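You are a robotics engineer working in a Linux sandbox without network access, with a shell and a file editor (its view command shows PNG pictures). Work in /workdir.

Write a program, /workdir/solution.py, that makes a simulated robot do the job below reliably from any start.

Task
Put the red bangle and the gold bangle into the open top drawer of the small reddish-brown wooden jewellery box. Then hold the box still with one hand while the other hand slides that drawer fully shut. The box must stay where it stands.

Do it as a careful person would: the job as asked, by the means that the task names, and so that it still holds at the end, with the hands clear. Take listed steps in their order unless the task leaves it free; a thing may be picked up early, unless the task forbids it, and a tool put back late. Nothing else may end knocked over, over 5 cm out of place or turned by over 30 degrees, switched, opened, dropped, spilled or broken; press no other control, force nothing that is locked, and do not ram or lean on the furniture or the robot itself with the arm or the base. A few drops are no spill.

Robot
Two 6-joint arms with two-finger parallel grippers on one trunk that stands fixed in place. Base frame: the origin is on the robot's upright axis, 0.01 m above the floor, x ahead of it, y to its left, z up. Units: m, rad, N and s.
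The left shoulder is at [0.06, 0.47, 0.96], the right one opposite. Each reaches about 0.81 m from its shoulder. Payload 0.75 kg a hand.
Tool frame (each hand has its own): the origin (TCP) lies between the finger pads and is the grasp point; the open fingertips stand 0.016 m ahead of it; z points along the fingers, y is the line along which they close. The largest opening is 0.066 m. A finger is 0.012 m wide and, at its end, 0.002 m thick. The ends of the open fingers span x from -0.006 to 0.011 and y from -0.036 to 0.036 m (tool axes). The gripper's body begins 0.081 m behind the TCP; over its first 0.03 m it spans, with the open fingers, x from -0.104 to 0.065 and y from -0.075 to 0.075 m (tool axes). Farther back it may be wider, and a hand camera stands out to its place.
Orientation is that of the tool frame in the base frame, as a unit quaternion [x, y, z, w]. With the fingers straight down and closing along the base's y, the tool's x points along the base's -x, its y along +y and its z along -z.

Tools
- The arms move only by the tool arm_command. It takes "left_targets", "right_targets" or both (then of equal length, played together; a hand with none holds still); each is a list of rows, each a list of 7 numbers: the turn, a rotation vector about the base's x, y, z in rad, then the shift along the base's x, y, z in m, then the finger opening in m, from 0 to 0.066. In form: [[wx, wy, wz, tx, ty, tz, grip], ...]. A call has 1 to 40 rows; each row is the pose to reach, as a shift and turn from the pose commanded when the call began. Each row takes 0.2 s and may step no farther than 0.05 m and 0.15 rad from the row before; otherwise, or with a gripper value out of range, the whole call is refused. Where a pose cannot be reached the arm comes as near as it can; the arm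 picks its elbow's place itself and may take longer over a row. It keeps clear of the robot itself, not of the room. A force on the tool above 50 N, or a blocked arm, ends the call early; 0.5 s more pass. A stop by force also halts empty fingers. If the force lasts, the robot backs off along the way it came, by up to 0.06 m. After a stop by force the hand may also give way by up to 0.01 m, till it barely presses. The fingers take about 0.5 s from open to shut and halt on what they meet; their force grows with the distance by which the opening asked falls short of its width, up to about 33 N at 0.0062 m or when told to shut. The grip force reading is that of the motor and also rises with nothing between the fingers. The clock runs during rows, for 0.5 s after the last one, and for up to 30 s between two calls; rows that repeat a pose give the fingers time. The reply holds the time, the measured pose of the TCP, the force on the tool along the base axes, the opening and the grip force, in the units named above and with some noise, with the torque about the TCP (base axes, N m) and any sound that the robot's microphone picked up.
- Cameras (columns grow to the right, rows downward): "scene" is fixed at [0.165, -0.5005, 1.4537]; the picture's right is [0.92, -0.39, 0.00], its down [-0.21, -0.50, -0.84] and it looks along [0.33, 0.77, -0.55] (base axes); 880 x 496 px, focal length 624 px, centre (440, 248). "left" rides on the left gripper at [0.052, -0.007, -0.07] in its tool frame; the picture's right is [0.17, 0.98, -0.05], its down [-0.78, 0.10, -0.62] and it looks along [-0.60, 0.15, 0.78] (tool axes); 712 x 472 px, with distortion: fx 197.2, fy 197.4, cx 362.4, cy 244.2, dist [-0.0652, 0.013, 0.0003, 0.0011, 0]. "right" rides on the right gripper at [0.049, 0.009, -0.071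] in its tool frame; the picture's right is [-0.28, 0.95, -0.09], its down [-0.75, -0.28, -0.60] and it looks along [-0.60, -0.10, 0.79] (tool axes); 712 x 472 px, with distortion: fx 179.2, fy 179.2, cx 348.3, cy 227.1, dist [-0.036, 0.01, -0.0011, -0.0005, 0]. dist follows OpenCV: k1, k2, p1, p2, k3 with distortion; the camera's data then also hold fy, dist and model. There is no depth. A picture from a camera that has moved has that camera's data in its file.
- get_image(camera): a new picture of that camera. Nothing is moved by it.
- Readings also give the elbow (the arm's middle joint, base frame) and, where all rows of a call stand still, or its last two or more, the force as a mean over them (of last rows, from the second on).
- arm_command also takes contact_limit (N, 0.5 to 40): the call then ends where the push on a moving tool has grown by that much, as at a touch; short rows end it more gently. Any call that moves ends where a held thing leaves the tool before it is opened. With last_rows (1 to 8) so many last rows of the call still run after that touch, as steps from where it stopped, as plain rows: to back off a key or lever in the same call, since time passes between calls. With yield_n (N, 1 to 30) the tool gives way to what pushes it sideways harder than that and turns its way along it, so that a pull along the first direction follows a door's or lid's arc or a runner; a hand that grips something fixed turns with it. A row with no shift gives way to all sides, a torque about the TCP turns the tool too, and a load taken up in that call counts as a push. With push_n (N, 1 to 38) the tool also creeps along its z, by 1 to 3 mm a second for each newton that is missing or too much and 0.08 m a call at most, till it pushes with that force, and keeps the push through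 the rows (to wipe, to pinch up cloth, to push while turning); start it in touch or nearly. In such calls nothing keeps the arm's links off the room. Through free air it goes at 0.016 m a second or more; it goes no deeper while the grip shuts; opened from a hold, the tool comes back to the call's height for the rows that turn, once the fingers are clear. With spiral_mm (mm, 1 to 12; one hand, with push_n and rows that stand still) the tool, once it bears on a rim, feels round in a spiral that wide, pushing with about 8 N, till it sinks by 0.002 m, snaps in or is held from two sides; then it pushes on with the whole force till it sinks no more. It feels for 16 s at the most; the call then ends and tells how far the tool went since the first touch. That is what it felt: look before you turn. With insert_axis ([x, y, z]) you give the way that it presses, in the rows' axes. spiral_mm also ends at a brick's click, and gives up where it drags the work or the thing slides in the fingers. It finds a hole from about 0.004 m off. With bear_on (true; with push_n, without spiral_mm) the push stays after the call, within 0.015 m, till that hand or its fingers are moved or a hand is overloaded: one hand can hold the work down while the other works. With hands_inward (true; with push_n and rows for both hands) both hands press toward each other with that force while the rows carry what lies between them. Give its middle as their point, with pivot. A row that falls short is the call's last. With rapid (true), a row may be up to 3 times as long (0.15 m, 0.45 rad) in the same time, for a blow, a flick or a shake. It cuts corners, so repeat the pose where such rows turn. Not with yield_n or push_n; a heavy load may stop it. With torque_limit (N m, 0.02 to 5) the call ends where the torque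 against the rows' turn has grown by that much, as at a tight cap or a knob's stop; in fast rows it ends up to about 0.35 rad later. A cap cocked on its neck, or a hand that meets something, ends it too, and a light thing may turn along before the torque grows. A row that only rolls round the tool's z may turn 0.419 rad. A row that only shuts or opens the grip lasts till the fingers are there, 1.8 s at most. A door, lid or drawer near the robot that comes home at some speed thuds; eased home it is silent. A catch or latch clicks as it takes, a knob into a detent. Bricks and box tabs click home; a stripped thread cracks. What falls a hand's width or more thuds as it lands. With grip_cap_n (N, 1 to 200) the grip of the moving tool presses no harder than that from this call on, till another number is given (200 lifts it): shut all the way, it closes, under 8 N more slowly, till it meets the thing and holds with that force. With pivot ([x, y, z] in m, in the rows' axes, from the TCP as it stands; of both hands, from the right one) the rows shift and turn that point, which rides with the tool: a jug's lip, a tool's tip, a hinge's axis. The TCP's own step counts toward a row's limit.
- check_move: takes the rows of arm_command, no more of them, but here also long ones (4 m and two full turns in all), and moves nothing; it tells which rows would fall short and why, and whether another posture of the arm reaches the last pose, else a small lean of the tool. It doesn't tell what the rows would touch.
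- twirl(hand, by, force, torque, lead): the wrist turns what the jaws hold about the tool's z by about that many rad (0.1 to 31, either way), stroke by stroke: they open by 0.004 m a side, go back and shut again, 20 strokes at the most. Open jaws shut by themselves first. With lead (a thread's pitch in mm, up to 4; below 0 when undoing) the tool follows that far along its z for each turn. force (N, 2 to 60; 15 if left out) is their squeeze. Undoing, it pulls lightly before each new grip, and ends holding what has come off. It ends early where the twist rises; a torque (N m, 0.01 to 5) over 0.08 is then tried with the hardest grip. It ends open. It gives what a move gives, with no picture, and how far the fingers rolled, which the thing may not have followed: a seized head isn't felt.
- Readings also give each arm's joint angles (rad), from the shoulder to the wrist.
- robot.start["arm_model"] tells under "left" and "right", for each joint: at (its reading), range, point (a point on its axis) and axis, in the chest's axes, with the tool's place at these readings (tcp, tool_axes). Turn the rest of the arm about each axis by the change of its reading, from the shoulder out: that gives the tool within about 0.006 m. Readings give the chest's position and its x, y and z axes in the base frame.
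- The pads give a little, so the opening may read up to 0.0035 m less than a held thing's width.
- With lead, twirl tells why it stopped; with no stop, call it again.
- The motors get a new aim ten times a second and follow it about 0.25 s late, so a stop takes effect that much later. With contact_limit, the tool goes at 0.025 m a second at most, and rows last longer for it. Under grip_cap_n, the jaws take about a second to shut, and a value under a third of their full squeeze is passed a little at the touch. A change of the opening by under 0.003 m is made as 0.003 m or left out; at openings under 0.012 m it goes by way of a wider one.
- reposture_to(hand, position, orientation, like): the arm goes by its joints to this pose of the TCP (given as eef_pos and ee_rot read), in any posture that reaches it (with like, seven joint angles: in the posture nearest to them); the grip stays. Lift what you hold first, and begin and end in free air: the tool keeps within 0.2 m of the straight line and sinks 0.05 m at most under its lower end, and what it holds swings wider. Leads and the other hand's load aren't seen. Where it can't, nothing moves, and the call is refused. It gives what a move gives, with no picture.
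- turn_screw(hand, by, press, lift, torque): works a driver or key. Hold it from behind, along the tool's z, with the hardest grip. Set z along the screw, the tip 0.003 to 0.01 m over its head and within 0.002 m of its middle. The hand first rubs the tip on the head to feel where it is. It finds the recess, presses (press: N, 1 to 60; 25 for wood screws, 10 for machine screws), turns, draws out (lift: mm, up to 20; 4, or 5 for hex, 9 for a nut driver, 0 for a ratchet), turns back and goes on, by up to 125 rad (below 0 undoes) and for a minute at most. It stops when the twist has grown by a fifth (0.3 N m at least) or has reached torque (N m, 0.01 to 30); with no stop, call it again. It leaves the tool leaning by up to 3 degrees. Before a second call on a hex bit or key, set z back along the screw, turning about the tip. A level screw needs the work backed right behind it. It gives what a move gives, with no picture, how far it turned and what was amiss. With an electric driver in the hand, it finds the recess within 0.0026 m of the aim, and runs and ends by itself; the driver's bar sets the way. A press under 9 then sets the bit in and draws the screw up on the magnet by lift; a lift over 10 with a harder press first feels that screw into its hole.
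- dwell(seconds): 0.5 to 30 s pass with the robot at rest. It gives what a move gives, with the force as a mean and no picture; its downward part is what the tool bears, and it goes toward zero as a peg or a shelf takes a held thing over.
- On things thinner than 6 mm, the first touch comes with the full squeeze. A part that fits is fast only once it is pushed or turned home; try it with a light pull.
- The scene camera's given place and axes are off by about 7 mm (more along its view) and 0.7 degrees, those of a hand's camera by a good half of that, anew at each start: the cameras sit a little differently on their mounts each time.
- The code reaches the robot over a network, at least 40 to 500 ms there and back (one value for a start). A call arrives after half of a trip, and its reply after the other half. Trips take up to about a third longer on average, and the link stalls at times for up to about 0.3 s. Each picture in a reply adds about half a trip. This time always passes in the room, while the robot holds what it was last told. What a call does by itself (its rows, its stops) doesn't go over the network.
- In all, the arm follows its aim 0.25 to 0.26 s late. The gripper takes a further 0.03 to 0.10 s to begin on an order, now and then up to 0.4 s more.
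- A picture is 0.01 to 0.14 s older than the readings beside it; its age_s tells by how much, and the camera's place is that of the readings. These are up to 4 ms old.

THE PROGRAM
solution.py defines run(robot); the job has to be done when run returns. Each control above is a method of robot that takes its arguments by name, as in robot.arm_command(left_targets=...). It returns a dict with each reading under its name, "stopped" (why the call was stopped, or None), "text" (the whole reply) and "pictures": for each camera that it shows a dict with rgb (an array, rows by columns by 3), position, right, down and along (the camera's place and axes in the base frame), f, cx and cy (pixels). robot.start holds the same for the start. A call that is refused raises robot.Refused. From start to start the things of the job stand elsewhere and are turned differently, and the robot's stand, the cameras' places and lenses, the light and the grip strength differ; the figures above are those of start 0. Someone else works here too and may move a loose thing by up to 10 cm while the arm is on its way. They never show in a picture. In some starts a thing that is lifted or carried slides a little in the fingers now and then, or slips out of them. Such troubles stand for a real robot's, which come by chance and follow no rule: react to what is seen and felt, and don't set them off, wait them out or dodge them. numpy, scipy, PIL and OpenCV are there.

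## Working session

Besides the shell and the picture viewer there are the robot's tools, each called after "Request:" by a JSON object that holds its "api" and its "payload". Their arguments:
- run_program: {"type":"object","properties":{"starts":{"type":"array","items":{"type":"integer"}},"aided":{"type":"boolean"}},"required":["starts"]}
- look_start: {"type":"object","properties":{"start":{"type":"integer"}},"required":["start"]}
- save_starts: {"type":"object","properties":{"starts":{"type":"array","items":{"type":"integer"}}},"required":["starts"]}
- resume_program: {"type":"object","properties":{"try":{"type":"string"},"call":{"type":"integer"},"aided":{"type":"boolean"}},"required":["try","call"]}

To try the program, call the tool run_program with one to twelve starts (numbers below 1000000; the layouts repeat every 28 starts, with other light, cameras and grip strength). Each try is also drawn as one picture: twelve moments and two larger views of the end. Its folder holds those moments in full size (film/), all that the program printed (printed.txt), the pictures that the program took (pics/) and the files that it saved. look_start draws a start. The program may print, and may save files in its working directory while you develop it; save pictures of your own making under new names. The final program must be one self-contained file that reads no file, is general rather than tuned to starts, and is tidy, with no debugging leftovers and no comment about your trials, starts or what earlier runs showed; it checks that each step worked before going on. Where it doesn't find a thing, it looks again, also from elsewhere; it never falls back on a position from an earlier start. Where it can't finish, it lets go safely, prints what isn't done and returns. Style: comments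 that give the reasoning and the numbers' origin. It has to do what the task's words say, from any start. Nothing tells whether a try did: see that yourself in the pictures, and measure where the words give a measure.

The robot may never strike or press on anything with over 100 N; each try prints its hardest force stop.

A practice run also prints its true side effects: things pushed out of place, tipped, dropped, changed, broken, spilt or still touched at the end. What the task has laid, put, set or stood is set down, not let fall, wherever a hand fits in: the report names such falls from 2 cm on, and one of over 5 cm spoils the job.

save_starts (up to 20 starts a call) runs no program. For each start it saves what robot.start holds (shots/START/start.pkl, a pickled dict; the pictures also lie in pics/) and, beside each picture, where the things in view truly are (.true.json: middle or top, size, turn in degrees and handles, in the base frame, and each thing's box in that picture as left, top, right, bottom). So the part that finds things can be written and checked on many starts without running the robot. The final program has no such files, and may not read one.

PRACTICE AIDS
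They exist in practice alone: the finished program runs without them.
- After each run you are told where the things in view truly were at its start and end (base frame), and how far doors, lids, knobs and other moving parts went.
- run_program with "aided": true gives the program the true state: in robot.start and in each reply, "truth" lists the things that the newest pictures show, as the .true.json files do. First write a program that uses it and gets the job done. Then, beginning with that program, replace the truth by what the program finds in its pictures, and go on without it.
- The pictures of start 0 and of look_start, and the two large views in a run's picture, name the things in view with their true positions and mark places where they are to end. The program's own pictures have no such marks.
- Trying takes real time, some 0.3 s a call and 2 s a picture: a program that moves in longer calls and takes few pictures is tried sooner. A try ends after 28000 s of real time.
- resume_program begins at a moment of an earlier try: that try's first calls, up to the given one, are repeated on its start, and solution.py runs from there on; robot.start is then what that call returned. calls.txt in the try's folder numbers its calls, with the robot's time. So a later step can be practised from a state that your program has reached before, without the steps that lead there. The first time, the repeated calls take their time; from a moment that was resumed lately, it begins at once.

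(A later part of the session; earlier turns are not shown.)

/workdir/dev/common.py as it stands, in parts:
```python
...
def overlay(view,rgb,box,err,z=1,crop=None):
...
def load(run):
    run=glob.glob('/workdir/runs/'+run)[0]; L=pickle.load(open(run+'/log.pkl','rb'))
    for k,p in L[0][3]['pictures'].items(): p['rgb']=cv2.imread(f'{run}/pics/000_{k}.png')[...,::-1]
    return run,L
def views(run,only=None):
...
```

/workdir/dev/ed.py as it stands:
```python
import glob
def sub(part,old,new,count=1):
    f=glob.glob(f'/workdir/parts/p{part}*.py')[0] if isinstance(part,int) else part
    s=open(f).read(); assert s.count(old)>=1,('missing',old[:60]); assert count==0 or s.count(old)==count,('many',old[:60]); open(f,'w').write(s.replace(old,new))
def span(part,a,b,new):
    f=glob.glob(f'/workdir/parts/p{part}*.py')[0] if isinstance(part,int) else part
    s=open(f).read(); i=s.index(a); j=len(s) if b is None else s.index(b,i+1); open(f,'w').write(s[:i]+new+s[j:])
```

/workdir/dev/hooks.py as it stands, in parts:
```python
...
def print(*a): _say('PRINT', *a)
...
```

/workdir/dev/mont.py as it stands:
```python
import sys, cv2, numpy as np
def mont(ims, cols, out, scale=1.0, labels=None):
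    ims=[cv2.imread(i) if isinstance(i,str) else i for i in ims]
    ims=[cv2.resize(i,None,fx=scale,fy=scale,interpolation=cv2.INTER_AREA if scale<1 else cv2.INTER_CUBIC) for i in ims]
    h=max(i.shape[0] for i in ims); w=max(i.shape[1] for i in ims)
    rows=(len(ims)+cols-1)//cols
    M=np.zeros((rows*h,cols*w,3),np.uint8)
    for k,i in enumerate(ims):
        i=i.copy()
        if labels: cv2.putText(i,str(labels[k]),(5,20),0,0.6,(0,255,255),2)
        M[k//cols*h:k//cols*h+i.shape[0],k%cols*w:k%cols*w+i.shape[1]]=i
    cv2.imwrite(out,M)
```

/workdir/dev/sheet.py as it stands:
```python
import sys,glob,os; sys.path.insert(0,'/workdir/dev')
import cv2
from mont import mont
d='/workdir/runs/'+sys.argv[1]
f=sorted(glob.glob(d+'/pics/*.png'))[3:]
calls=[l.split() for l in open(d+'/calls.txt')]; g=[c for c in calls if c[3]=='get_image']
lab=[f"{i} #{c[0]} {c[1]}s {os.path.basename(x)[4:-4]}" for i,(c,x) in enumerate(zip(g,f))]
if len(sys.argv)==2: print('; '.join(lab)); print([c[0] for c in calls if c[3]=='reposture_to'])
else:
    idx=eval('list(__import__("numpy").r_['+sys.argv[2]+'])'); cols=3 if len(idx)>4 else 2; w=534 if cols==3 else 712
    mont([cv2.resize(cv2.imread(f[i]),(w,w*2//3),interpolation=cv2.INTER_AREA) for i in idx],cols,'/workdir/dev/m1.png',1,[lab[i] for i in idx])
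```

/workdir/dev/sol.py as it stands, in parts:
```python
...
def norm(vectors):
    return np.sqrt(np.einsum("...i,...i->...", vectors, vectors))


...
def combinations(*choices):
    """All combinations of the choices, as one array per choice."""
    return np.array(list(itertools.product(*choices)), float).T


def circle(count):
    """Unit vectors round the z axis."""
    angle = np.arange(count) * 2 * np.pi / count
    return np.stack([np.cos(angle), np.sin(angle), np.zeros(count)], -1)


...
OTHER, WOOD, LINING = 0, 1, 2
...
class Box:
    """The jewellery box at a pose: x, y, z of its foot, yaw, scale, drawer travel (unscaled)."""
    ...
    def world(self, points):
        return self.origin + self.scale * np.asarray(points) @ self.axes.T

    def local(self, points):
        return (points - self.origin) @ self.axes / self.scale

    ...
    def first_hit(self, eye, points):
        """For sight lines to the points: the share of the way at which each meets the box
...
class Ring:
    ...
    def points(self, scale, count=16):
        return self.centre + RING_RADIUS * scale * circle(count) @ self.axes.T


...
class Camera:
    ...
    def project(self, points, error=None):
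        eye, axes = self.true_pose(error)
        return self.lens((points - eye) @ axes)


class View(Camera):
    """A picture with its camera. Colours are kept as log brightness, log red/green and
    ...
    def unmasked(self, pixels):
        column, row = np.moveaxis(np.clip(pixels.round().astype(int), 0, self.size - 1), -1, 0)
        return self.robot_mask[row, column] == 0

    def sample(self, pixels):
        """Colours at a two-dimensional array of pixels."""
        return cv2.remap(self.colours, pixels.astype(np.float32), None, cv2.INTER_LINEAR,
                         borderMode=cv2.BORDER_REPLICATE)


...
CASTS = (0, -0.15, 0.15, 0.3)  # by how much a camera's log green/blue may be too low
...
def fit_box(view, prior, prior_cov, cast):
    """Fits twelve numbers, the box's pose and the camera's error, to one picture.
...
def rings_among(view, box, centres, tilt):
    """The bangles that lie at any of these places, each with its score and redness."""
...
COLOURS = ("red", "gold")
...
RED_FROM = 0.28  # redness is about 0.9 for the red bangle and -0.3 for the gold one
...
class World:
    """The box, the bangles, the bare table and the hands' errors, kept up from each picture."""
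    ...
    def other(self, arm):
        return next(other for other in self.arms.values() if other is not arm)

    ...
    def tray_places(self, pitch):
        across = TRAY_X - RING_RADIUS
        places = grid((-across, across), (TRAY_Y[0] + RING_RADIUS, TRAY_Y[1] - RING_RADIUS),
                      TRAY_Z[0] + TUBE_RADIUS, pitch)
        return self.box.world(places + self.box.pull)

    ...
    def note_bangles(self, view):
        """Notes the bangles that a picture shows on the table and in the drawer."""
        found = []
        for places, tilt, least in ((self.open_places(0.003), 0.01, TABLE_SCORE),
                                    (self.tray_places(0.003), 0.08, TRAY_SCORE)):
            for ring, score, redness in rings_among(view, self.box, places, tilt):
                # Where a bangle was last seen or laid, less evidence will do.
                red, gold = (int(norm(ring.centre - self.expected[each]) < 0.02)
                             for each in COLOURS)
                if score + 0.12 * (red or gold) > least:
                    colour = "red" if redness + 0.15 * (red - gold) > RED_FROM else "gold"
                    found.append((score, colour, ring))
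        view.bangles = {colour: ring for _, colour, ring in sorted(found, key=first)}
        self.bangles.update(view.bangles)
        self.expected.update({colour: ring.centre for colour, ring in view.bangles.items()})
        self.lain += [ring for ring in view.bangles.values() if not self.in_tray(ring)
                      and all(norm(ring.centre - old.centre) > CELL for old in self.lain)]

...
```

View /workdir/dev/m1.png

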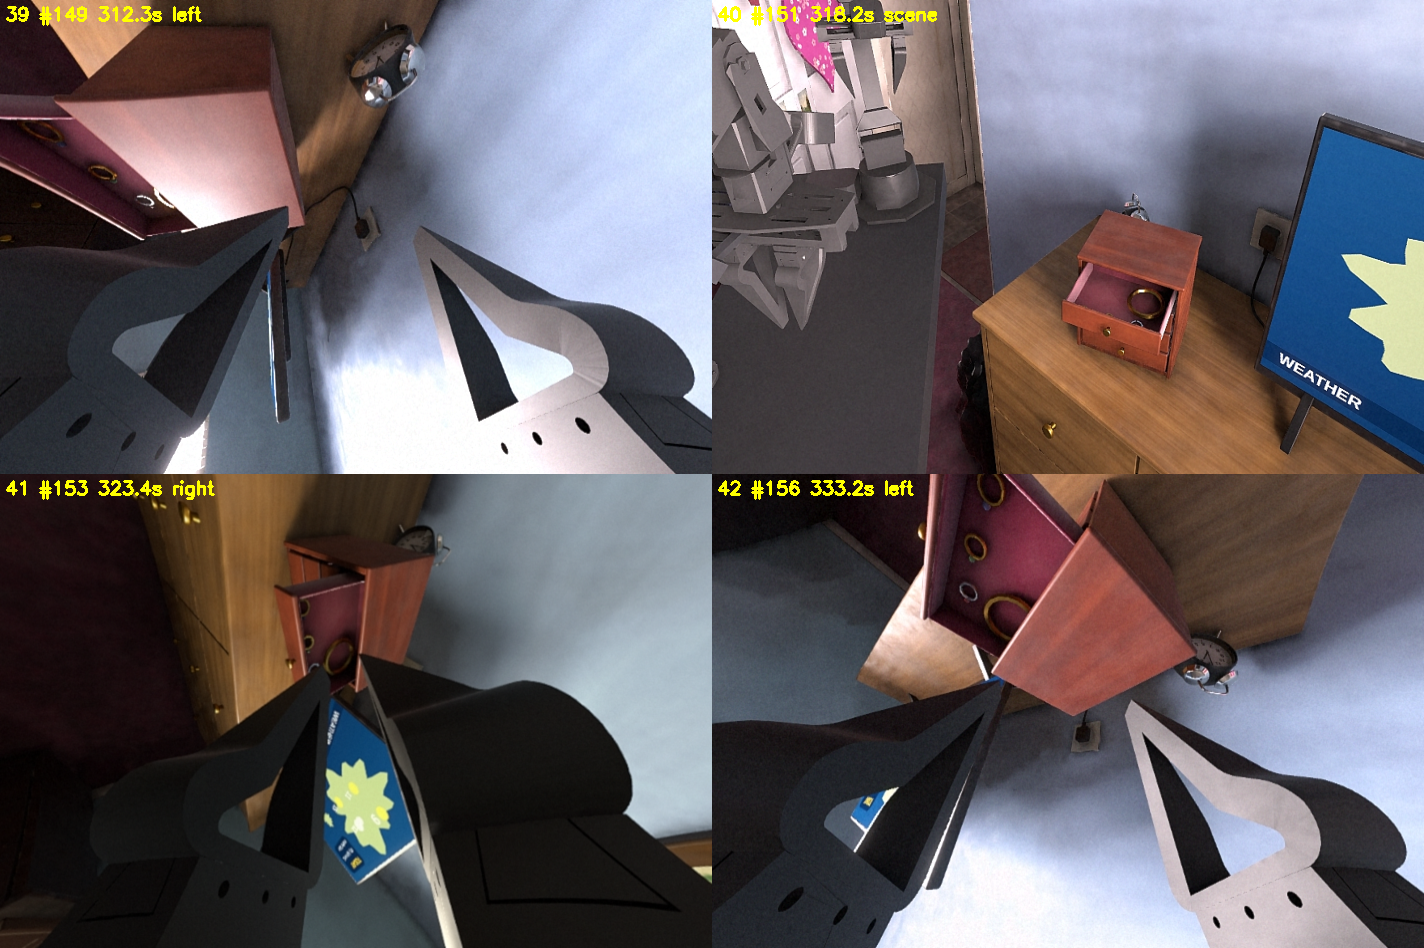

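```bash
cd /workdir && cat > dev/t_red.py <<'E'
from common import *
import multiprocessing as mp, re
def one(run):
    out=[]
    try: vs=list(views(os.path.basename(run)))
    except Exception as e: return []
    txt=open(run+'/log.txt').read().split('\n')
    for v in vs:
        L=[l for l in txt if l.split()[:1]==[str(v.n)] and ' rings' in l]
        if len(L)<2: continue
        P=[[(np.array(a.split(),float),float(s),float(r)) for a,s,r in re.findall(r'\[([^\]]*)\] ([\d.]+)/([-\d.]+)',l)] for l in L[:2]]
        pts=v.box.world(combinations(np.linspace(-.08,.08,7),np.linspace(-.055,.055,5),np.linspace(.02,.18,6)).T)
        px,seen=v.project(pts); seen&=v.unmasked(px)&(v.box.first_hit(v.eye,pts)[1]==WOOD)
        c=v.sample(px[None])[0]; seen&=(c[:,0]<5.2)&(c[:,0]>3.0)
        ref=np.median(c[seen]@(0,1,-1)) if seen.sum()>15 else np.nan
        for p,s,r in P[0]:
            if s>.72 and abs(p[0])>60 and p[2]<50: out.append((os.path.basename(run),v.n,v.name,0,p[0]<0,r,ref))
        T=sorted([x for x in P[1] if x[1]>.74],key=lambda x:-x[1])[:2]
        if len(T)==2 and norm(T[0][0]-T[1][0])>55:
            for i,x in enumerate(sorted(T,key=lambda x:x[2])): out.append((os.path.basename(run),v.n,v.name,1,i==1,x[2],ref))
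    return out
runs=[r for r in sorted(glob.glob('/workdir/runs/0*')) if int(os.path.basename(r)[:3])>=14 and int(os.path.basename(r)[:3])!=20 and int(r.split('start')[1])%28!=1 and os.path.exists(r+'/log.pkl')]
with mp.Pool(2) as p: res=sum(p.map(one,runs,1),[])
pickle.dump(res,open('/tmp/red.pkl','wb'))
cam={}
for r in res: cam.setdefault((r[0],r[2]),[]).append(r[6])
q=[0,1,5,50,95,99,100]
for tray in (0,1):
    for red in (0,1):
        R=[r for r in res if r[3]==tray and r[4]==red]; a=np.array([r[5] for r in R]); b=np.array([r[6] for r in R])
        print('tray' if tray else 'table','red' if red else 'gold',len(R),'nan',np.isnan(b).sum(),np.percentile(a,q).round(2),np.nanpercentile(a-b,q).round(2))
print([(r[:4],r[5],round(r[6],2)) for r in res if not r[4] and r[5]>.1][:20])
print([(r[:4],r[5],round(r[6],2)) for r in res if r[4] and r[5]<.35][:20])
E
OMP_NUM_THREADS=1 python dev/t_red.py; OMP_NUM_THREADS=1 python dev/t_slip.py '016_start31' '017_start44' '020_start58' '021_start69' '025_start108' '028*' | cut -c1-120
```

```text
table gold 312 nan 57 [-1.09 -0.99 -0.83 -0.44 -0.18 -0.07  0.12] [-1.05 -1.02 -0.96 -0.7  -0.45 -0.37 -0.29]
table red 403 nan 119 [0.23 0.46 0.58 0.88 1.24 1.36 1.42] [0.21 0.22 0.28 0.57 0.85 0.91 0.92]
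tray gold 61 nan 5 [-0.64 -0.62 -0.5  -0.29  0.01  0.08  0.15] [-0.92 -0.9  -0.78 -0.6  -0.32 -0.13 -0.06]
tray red 61 nan 5 [0.54 0.56 0.72 1.06 1.36 1.45 1.46] [0.48 0.49 0.53 0.75 1.02 1.11 1.18]
[(('017_start38', 12, 'right', 0), 0.12, np.float64(0.52)), (('028_start190', 100, 'right', 1), 0.15, np.float64(0.21))]
[(('025_start100', 16, 'right', 0), 0.23, np.float64(-0.23))]
16  31 r r tilt  30 lean   1 F27 d-o 0.8 0.8 T20 [1] 
16  31 g r tilt  45 lean  -1 F27 d-o 1.2 1.2 T4  SLIP
16  31 g r tilt  38 lean  -1 F27 d-o 1.6 1.6 T25 [4] 
17  44 r l tilt  29 lean   1 F21 d-o 1.4 1.7 T21 [5] 
17  44 g r tilt -16 lean  -2 F21 d-o 1.7 1.7 T36 [1, 2, 2] 
17  44 g r tilt -39 lean  -1 F21 d-o 1.4 1.7 T12 [0] SLIP
20  58 r l tilt  30 lean   0 F34 d-o 1.1 1.1 T7  
20  58 g r tilt  29 lean   0 F34 d-o 1.1 1.1 T6  
21  69 r r tilt  29 lean   1 F32 d-o 1.3 1.3 T21 [1] 
21  69 g r tilt  38 lean   1 F32 d-o 1.0 1.4 T6  SLIP
25 108 r r tilt  40 lean  -0 F33 d-o 0.5 0.5 T14 [3] SLIP
25 108 g r tilt  39 lean   0 F33 d-o 2.1 2.1 T20 [0] 
28 154 r l tilt -28 lean  -0 F22 d-o 1.7 1.7 T20 [0] 
28 154 g r tilt  39 lean   1 F22 d-o 1.0 1.0 T17 [4] 
28 161 r r tilt  29 lean   0 F33 d-o 1.4 1.4 T23 [2] 
28 161 g r tilt  16 lean  -0 F33 d-o 0.6 1.2 T18 [1] 
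28 162 r l tilt -39 lean   0 F22 d-o 2.3 2.3 T19 [1] 
28 162 g r tilt -46 lean  -0 F21 d-o 0.9 1.1 T18 [0] 
28 190 r l tilt -39 lean   0 F26 d-o 1.3 1.5 T23 [3] 
28 190 g r tilt -48 lean  -0 F26 d-o 1.9 1.9 T27 [4] 
```

```bash
cd /workdir && cat > dev/t_226.py <<'E'
from common import *
f=sorted(glob.glob('runs/030_start226/pics/*.png'))[3:]
tb=np.array([.568,.065,.757,np.radians(-32.4),.975,.098]); ims=[]
for i in (41,42):
    p=json.load(open(f[i][:-3]+'json')); p['rgb']=cv2.imread(f[i])[...,::-1]; v=View('h',p)
    cov=np.diag(np.r_[[1e-4]*5,.003,[.04]*3,[.008]*3]**2)
    st,_,sh,n=max((fit_box(v,np.r_[tb,np.zeros(6)],cov,c) for c in CASTS),key=lambda f:f[2]); v.error=st[6:]; box=Box(st); print(i,sh,n)
    w=World.__new__(World); w.box=box
    im=overlay(v,p['rgb'],box,v.error,3)
    for r,s,red in rings_among(v,box,w.tray_places(.003),.08):
        print('  ',box.local(r.centre)*1e3,'%.2f %.2f'%(s,red))
        if s>.55:
            for q in v.project(r.points(box.scale,32))[0]: cv2.circle(im,tuple(((q+.5)*3).astype(int).tolist()),2,(255,255,0) if red<.28 else (255,255,255),-1)
    c=v.project(box.world([0,-.11,.15]))[0]*3; ims.append(cv2.getRectSubPix(im,(640,640),(float(c[0]),float(c[1]))))
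mont(ims,2,'dev/m1.png')
E
OMP_NUM_THREADS=1 python dev/t_226.py
```

```text
41 0.6313982390448207 208
   [ 38.021 -83.725 150.124] 0.97 -0.13
   [ 29.918 -79.788 155.416] 0.61 0.24
   [  10.405 -129.228  150.787] 0.52 -0.10
   [  -3.62  -116.759  148.566] 0.61 0.05
42 0.7629026433510211 213
   [ 38.448 -83.797 149.306] 0.89 -0.17
   [ 29.355 -71.012 151.243] 0.59 0.51
   [ -13.203 -102.518  145.858] 0.52 0.44
   [ 31.866 -97.642 153.052] 0.26 0.46
```

View /workdir/dev/m1.png

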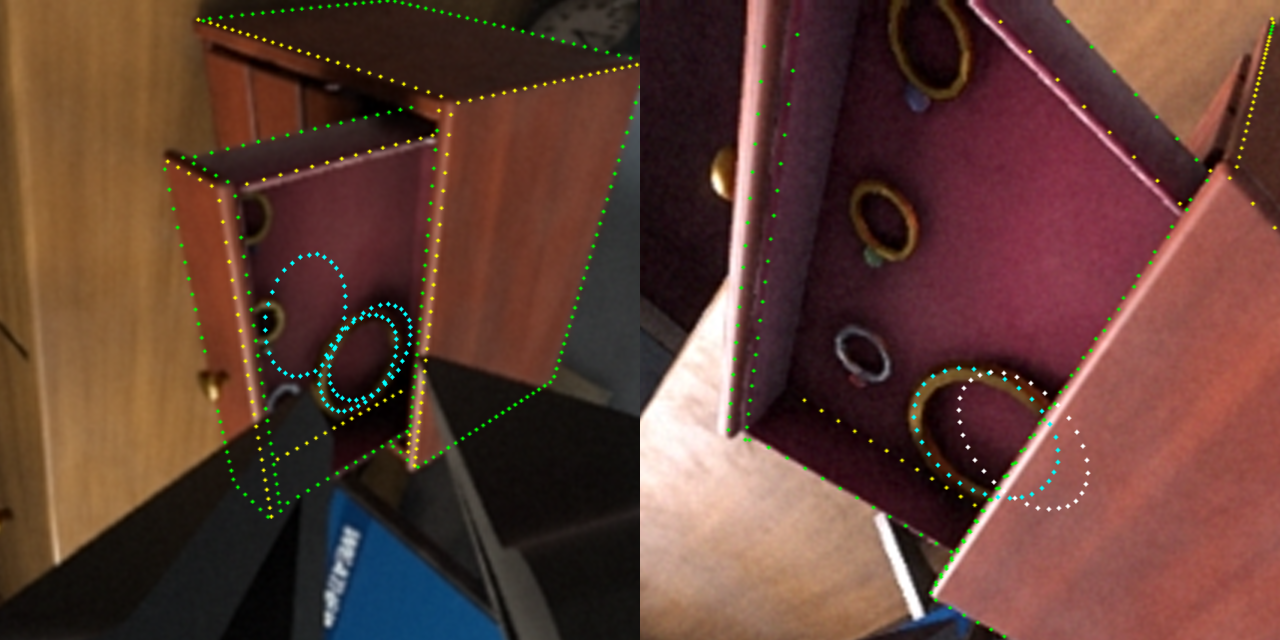

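```bash
cd /workdir && python - <<'E'
import sys; sys.path.insert(0,'/workdir/dev')
from ed import *
span(6,'                # Where a bangle was last seen or laid','        view.bangles = {','''                # Where a bangle was last seen or laid, less evidence will do, but only for that
                # one: a circle that borrows part of its tube must not pass for the other.
                due = {each: int(norm(ring.centre - at) < 0.02) for each, at in self.expected.items()}
                colour = "red" if redness + 0.15 * (due["red"] - due["gold"]) > RED_FROM else "gold"
                if score + 0.12 * due[colour] > least:
                    found.append((score, colour, ring))
''')
sub(6,'''                due = {each: int(norm(ring.centre - at) < 0.02) for each, at in self.expected.items()}
''','''                due = {each: int(norm(ring.centre - self.expected[each]) < 0.02)
                       for each in COLOURS}
''')
s=open('parts/p4_rings.py').read().replace('trials','poses'); open('parts/p4_rings.py','w').write(s)
E
awk 'length>100' parts/*; python dev/sheet.py 030_start234;  awk '{printf "%s:%s ",$1,$2}' runs/030_start234/calls.txt | cut -c1-1500 | tail -c 1000
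```

```text
0 #1 0.1s scene; 1 #6 8.0s scene; 2 #8 18.9s left; 3 #10 21.6s left; 4 #13 29.6s right; 5 #15 32.5s right; 6 #18 44.7s right; 7 #20 46.3s right; 8 #39 69.1s scene; 9 #42 81.9s right; 10 #44 83.4s right; 11 #57 94.3s right; 12 #60 102.7s right; 13 #77 121.9s right; 14 #79 124.9s right; 15 #81 131.6s right; 16 #83 133.2s right; 17 #97 145.1s right; 18 #100 152.4s right; 19 #114 168.8s right; 20 #116 171.8s right; 21 #119 183.5s left; 22 #123 193.1s right; 23 #167 246.3s right
['2', '4', '38']
0 65:109.2 66:110.4 67:111.5 68:112.2 69:113.1 70:113.9 71:114.7 72:115.5 73:116.3 74:117.1 75:118.5 76:121.8 77:121.9 78:124.8 79:124.9 80:131.4 81:131.6 82:133.1 83:133.2 84:134.5 85:135.3 86:136.1 87:136.9 88:137.7 89:138.5 90:139.3 91:140.1 92:141.1 93:142.3 94:143.1 95:144.0 96:145.0 97:145.1 98:148.0 99:152.3 100:152.4 101:153.5 102:155.5 103:156.8 104:158.0 105:159.0 106:159.8 107:160.6 108:161.4 109:162.2 110:163.0 111:163.8 112:165.5 113:168.7 114:168.8 115:171.7 116:171.8 117:178.5 118:183.4 119:183.5 120:184.9 121:189.0 122:193.0 123:193.1 124:194.4 125:195.4 126:196.2 127:197.1 128:197.9 129:198.7 130:199.5 131:200.3 132:201.1 133:202.1 134:202.9 135:203.7 136:204.7 137:205.7 138:206.9 139:208.0 140:209.0 141:210.0 142:211.0 143:212.0 144:213.0 145:213.8 146:214.7 147:215.5 148:216.3 149:217.1 150:217.9 151:218.7 152:219.5 153:220.3 154:221.1 155:221.9 156:222.7 157:223.5 158:224.3 159:225.2 160:226.0 161:226.8 162:230.4 163:232.4 164:237.3 165:242.0 166:246.2 167:246.3 16
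```

View /workdir/runs/030_start234/film.png

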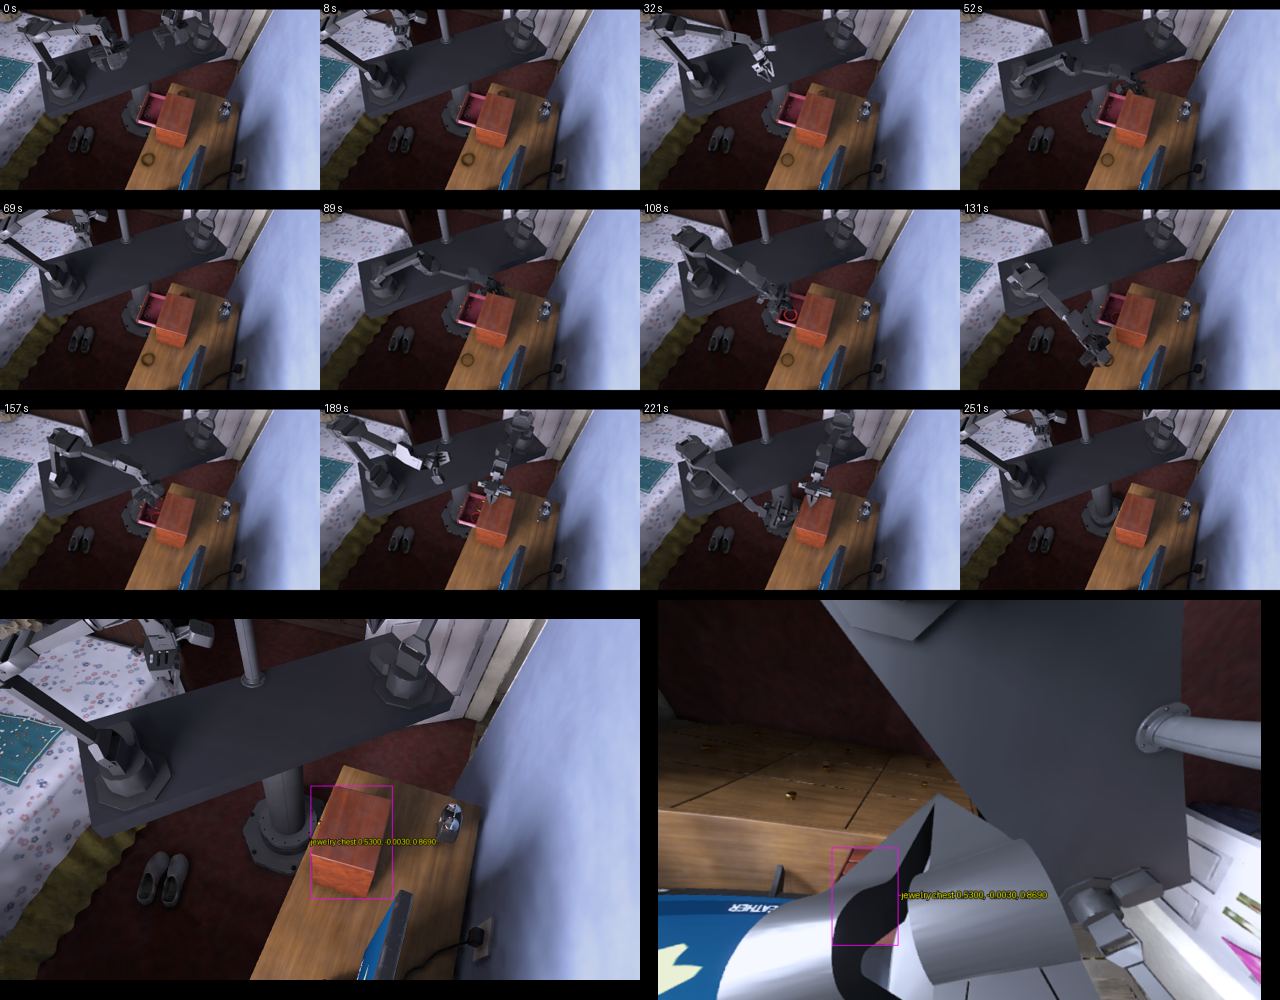

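```bash
cd /workdir && cat dev/build.sh && dev/build.sh final && cp solution.py dev/final_d.py && diff dev/final_c.py solution.py; python -m py_compile solution.py && wc -l solution.py; python -m pyflakes solution.py 2>/dev/null
```

```text
#!/bin/bash
cd /workdir
if [ "$1" = final ]; then cat parts/p*.py > solution.py; else cat parts/p*.py dev/hooks.py > solution.py; fi
python -B -c "import solution" && wc -l solution.py
1959 solution.py
605,607c605,607
<         trials = np.vstack([mean, mean + random.standard_normal((draws, 6)) @ root.T])
<         twist = turn(trials[:, :3] * prior[:3])
<         centres = pivot + twist @ (ring.centre - pivot) + trials[:, 3:] * prior[3:]
---
>         poses = np.vstack([mean, mean + random.standard_normal((draws, 6)) @ root.T])
>         twist = turn(poses[:, :3] * prior[:3])
>         centres = pivot + twist @ (ring.centre - pivot) + poses[:, 3:] * prior[3:]
609,611c609,611
<         order = np.argsort(0.004 * (trials ** 2).sum(1) - score)[:20]
<         mean = trials[order[0]]
<         root = np.linalg.cholesky(0.7 * np.cov(trials[order].T) + 1e-4 * np.eye(6))
---
>         order = np.argsort(0.004 * (poses ** 2).sum(1) - score)[:20]
>         mean = poses[order[0]]
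>         root = np.linalg.cholesky(0.7 * np.cov(poses[order].T) + 1e-4 * np.eye(6))
1116,1120c1116,1121
<                 # Where a bangle was last seen or laid, less evidence will do.
<                 red, gold = (int(norm(ring.centre - self.expected[each]) < 0.02)
<                              for each in COLOURS)
<                 if score + 0.12 * (red or gold) > least:
<                     colour = "red" if redness + 0.15 * (red - gold) > RED_FROM else "gold"
---
>                 # Where a bangle was last seen or laid, less evidence will do, but only for that
>                 # one: a circle that borrows part of its tube must not pass for the other.
>                 due = {each: int(norm(ring.centre - self.expected[each]) < 0.02)
>                        for each in COLOURS}
>                 colour = "red" if redness + 0.15 * (due["red"] - due["gold"]) > RED_FROM else "gold"
>                 if score + 0.12 * due[colour] > least:
1959 solution.py
```

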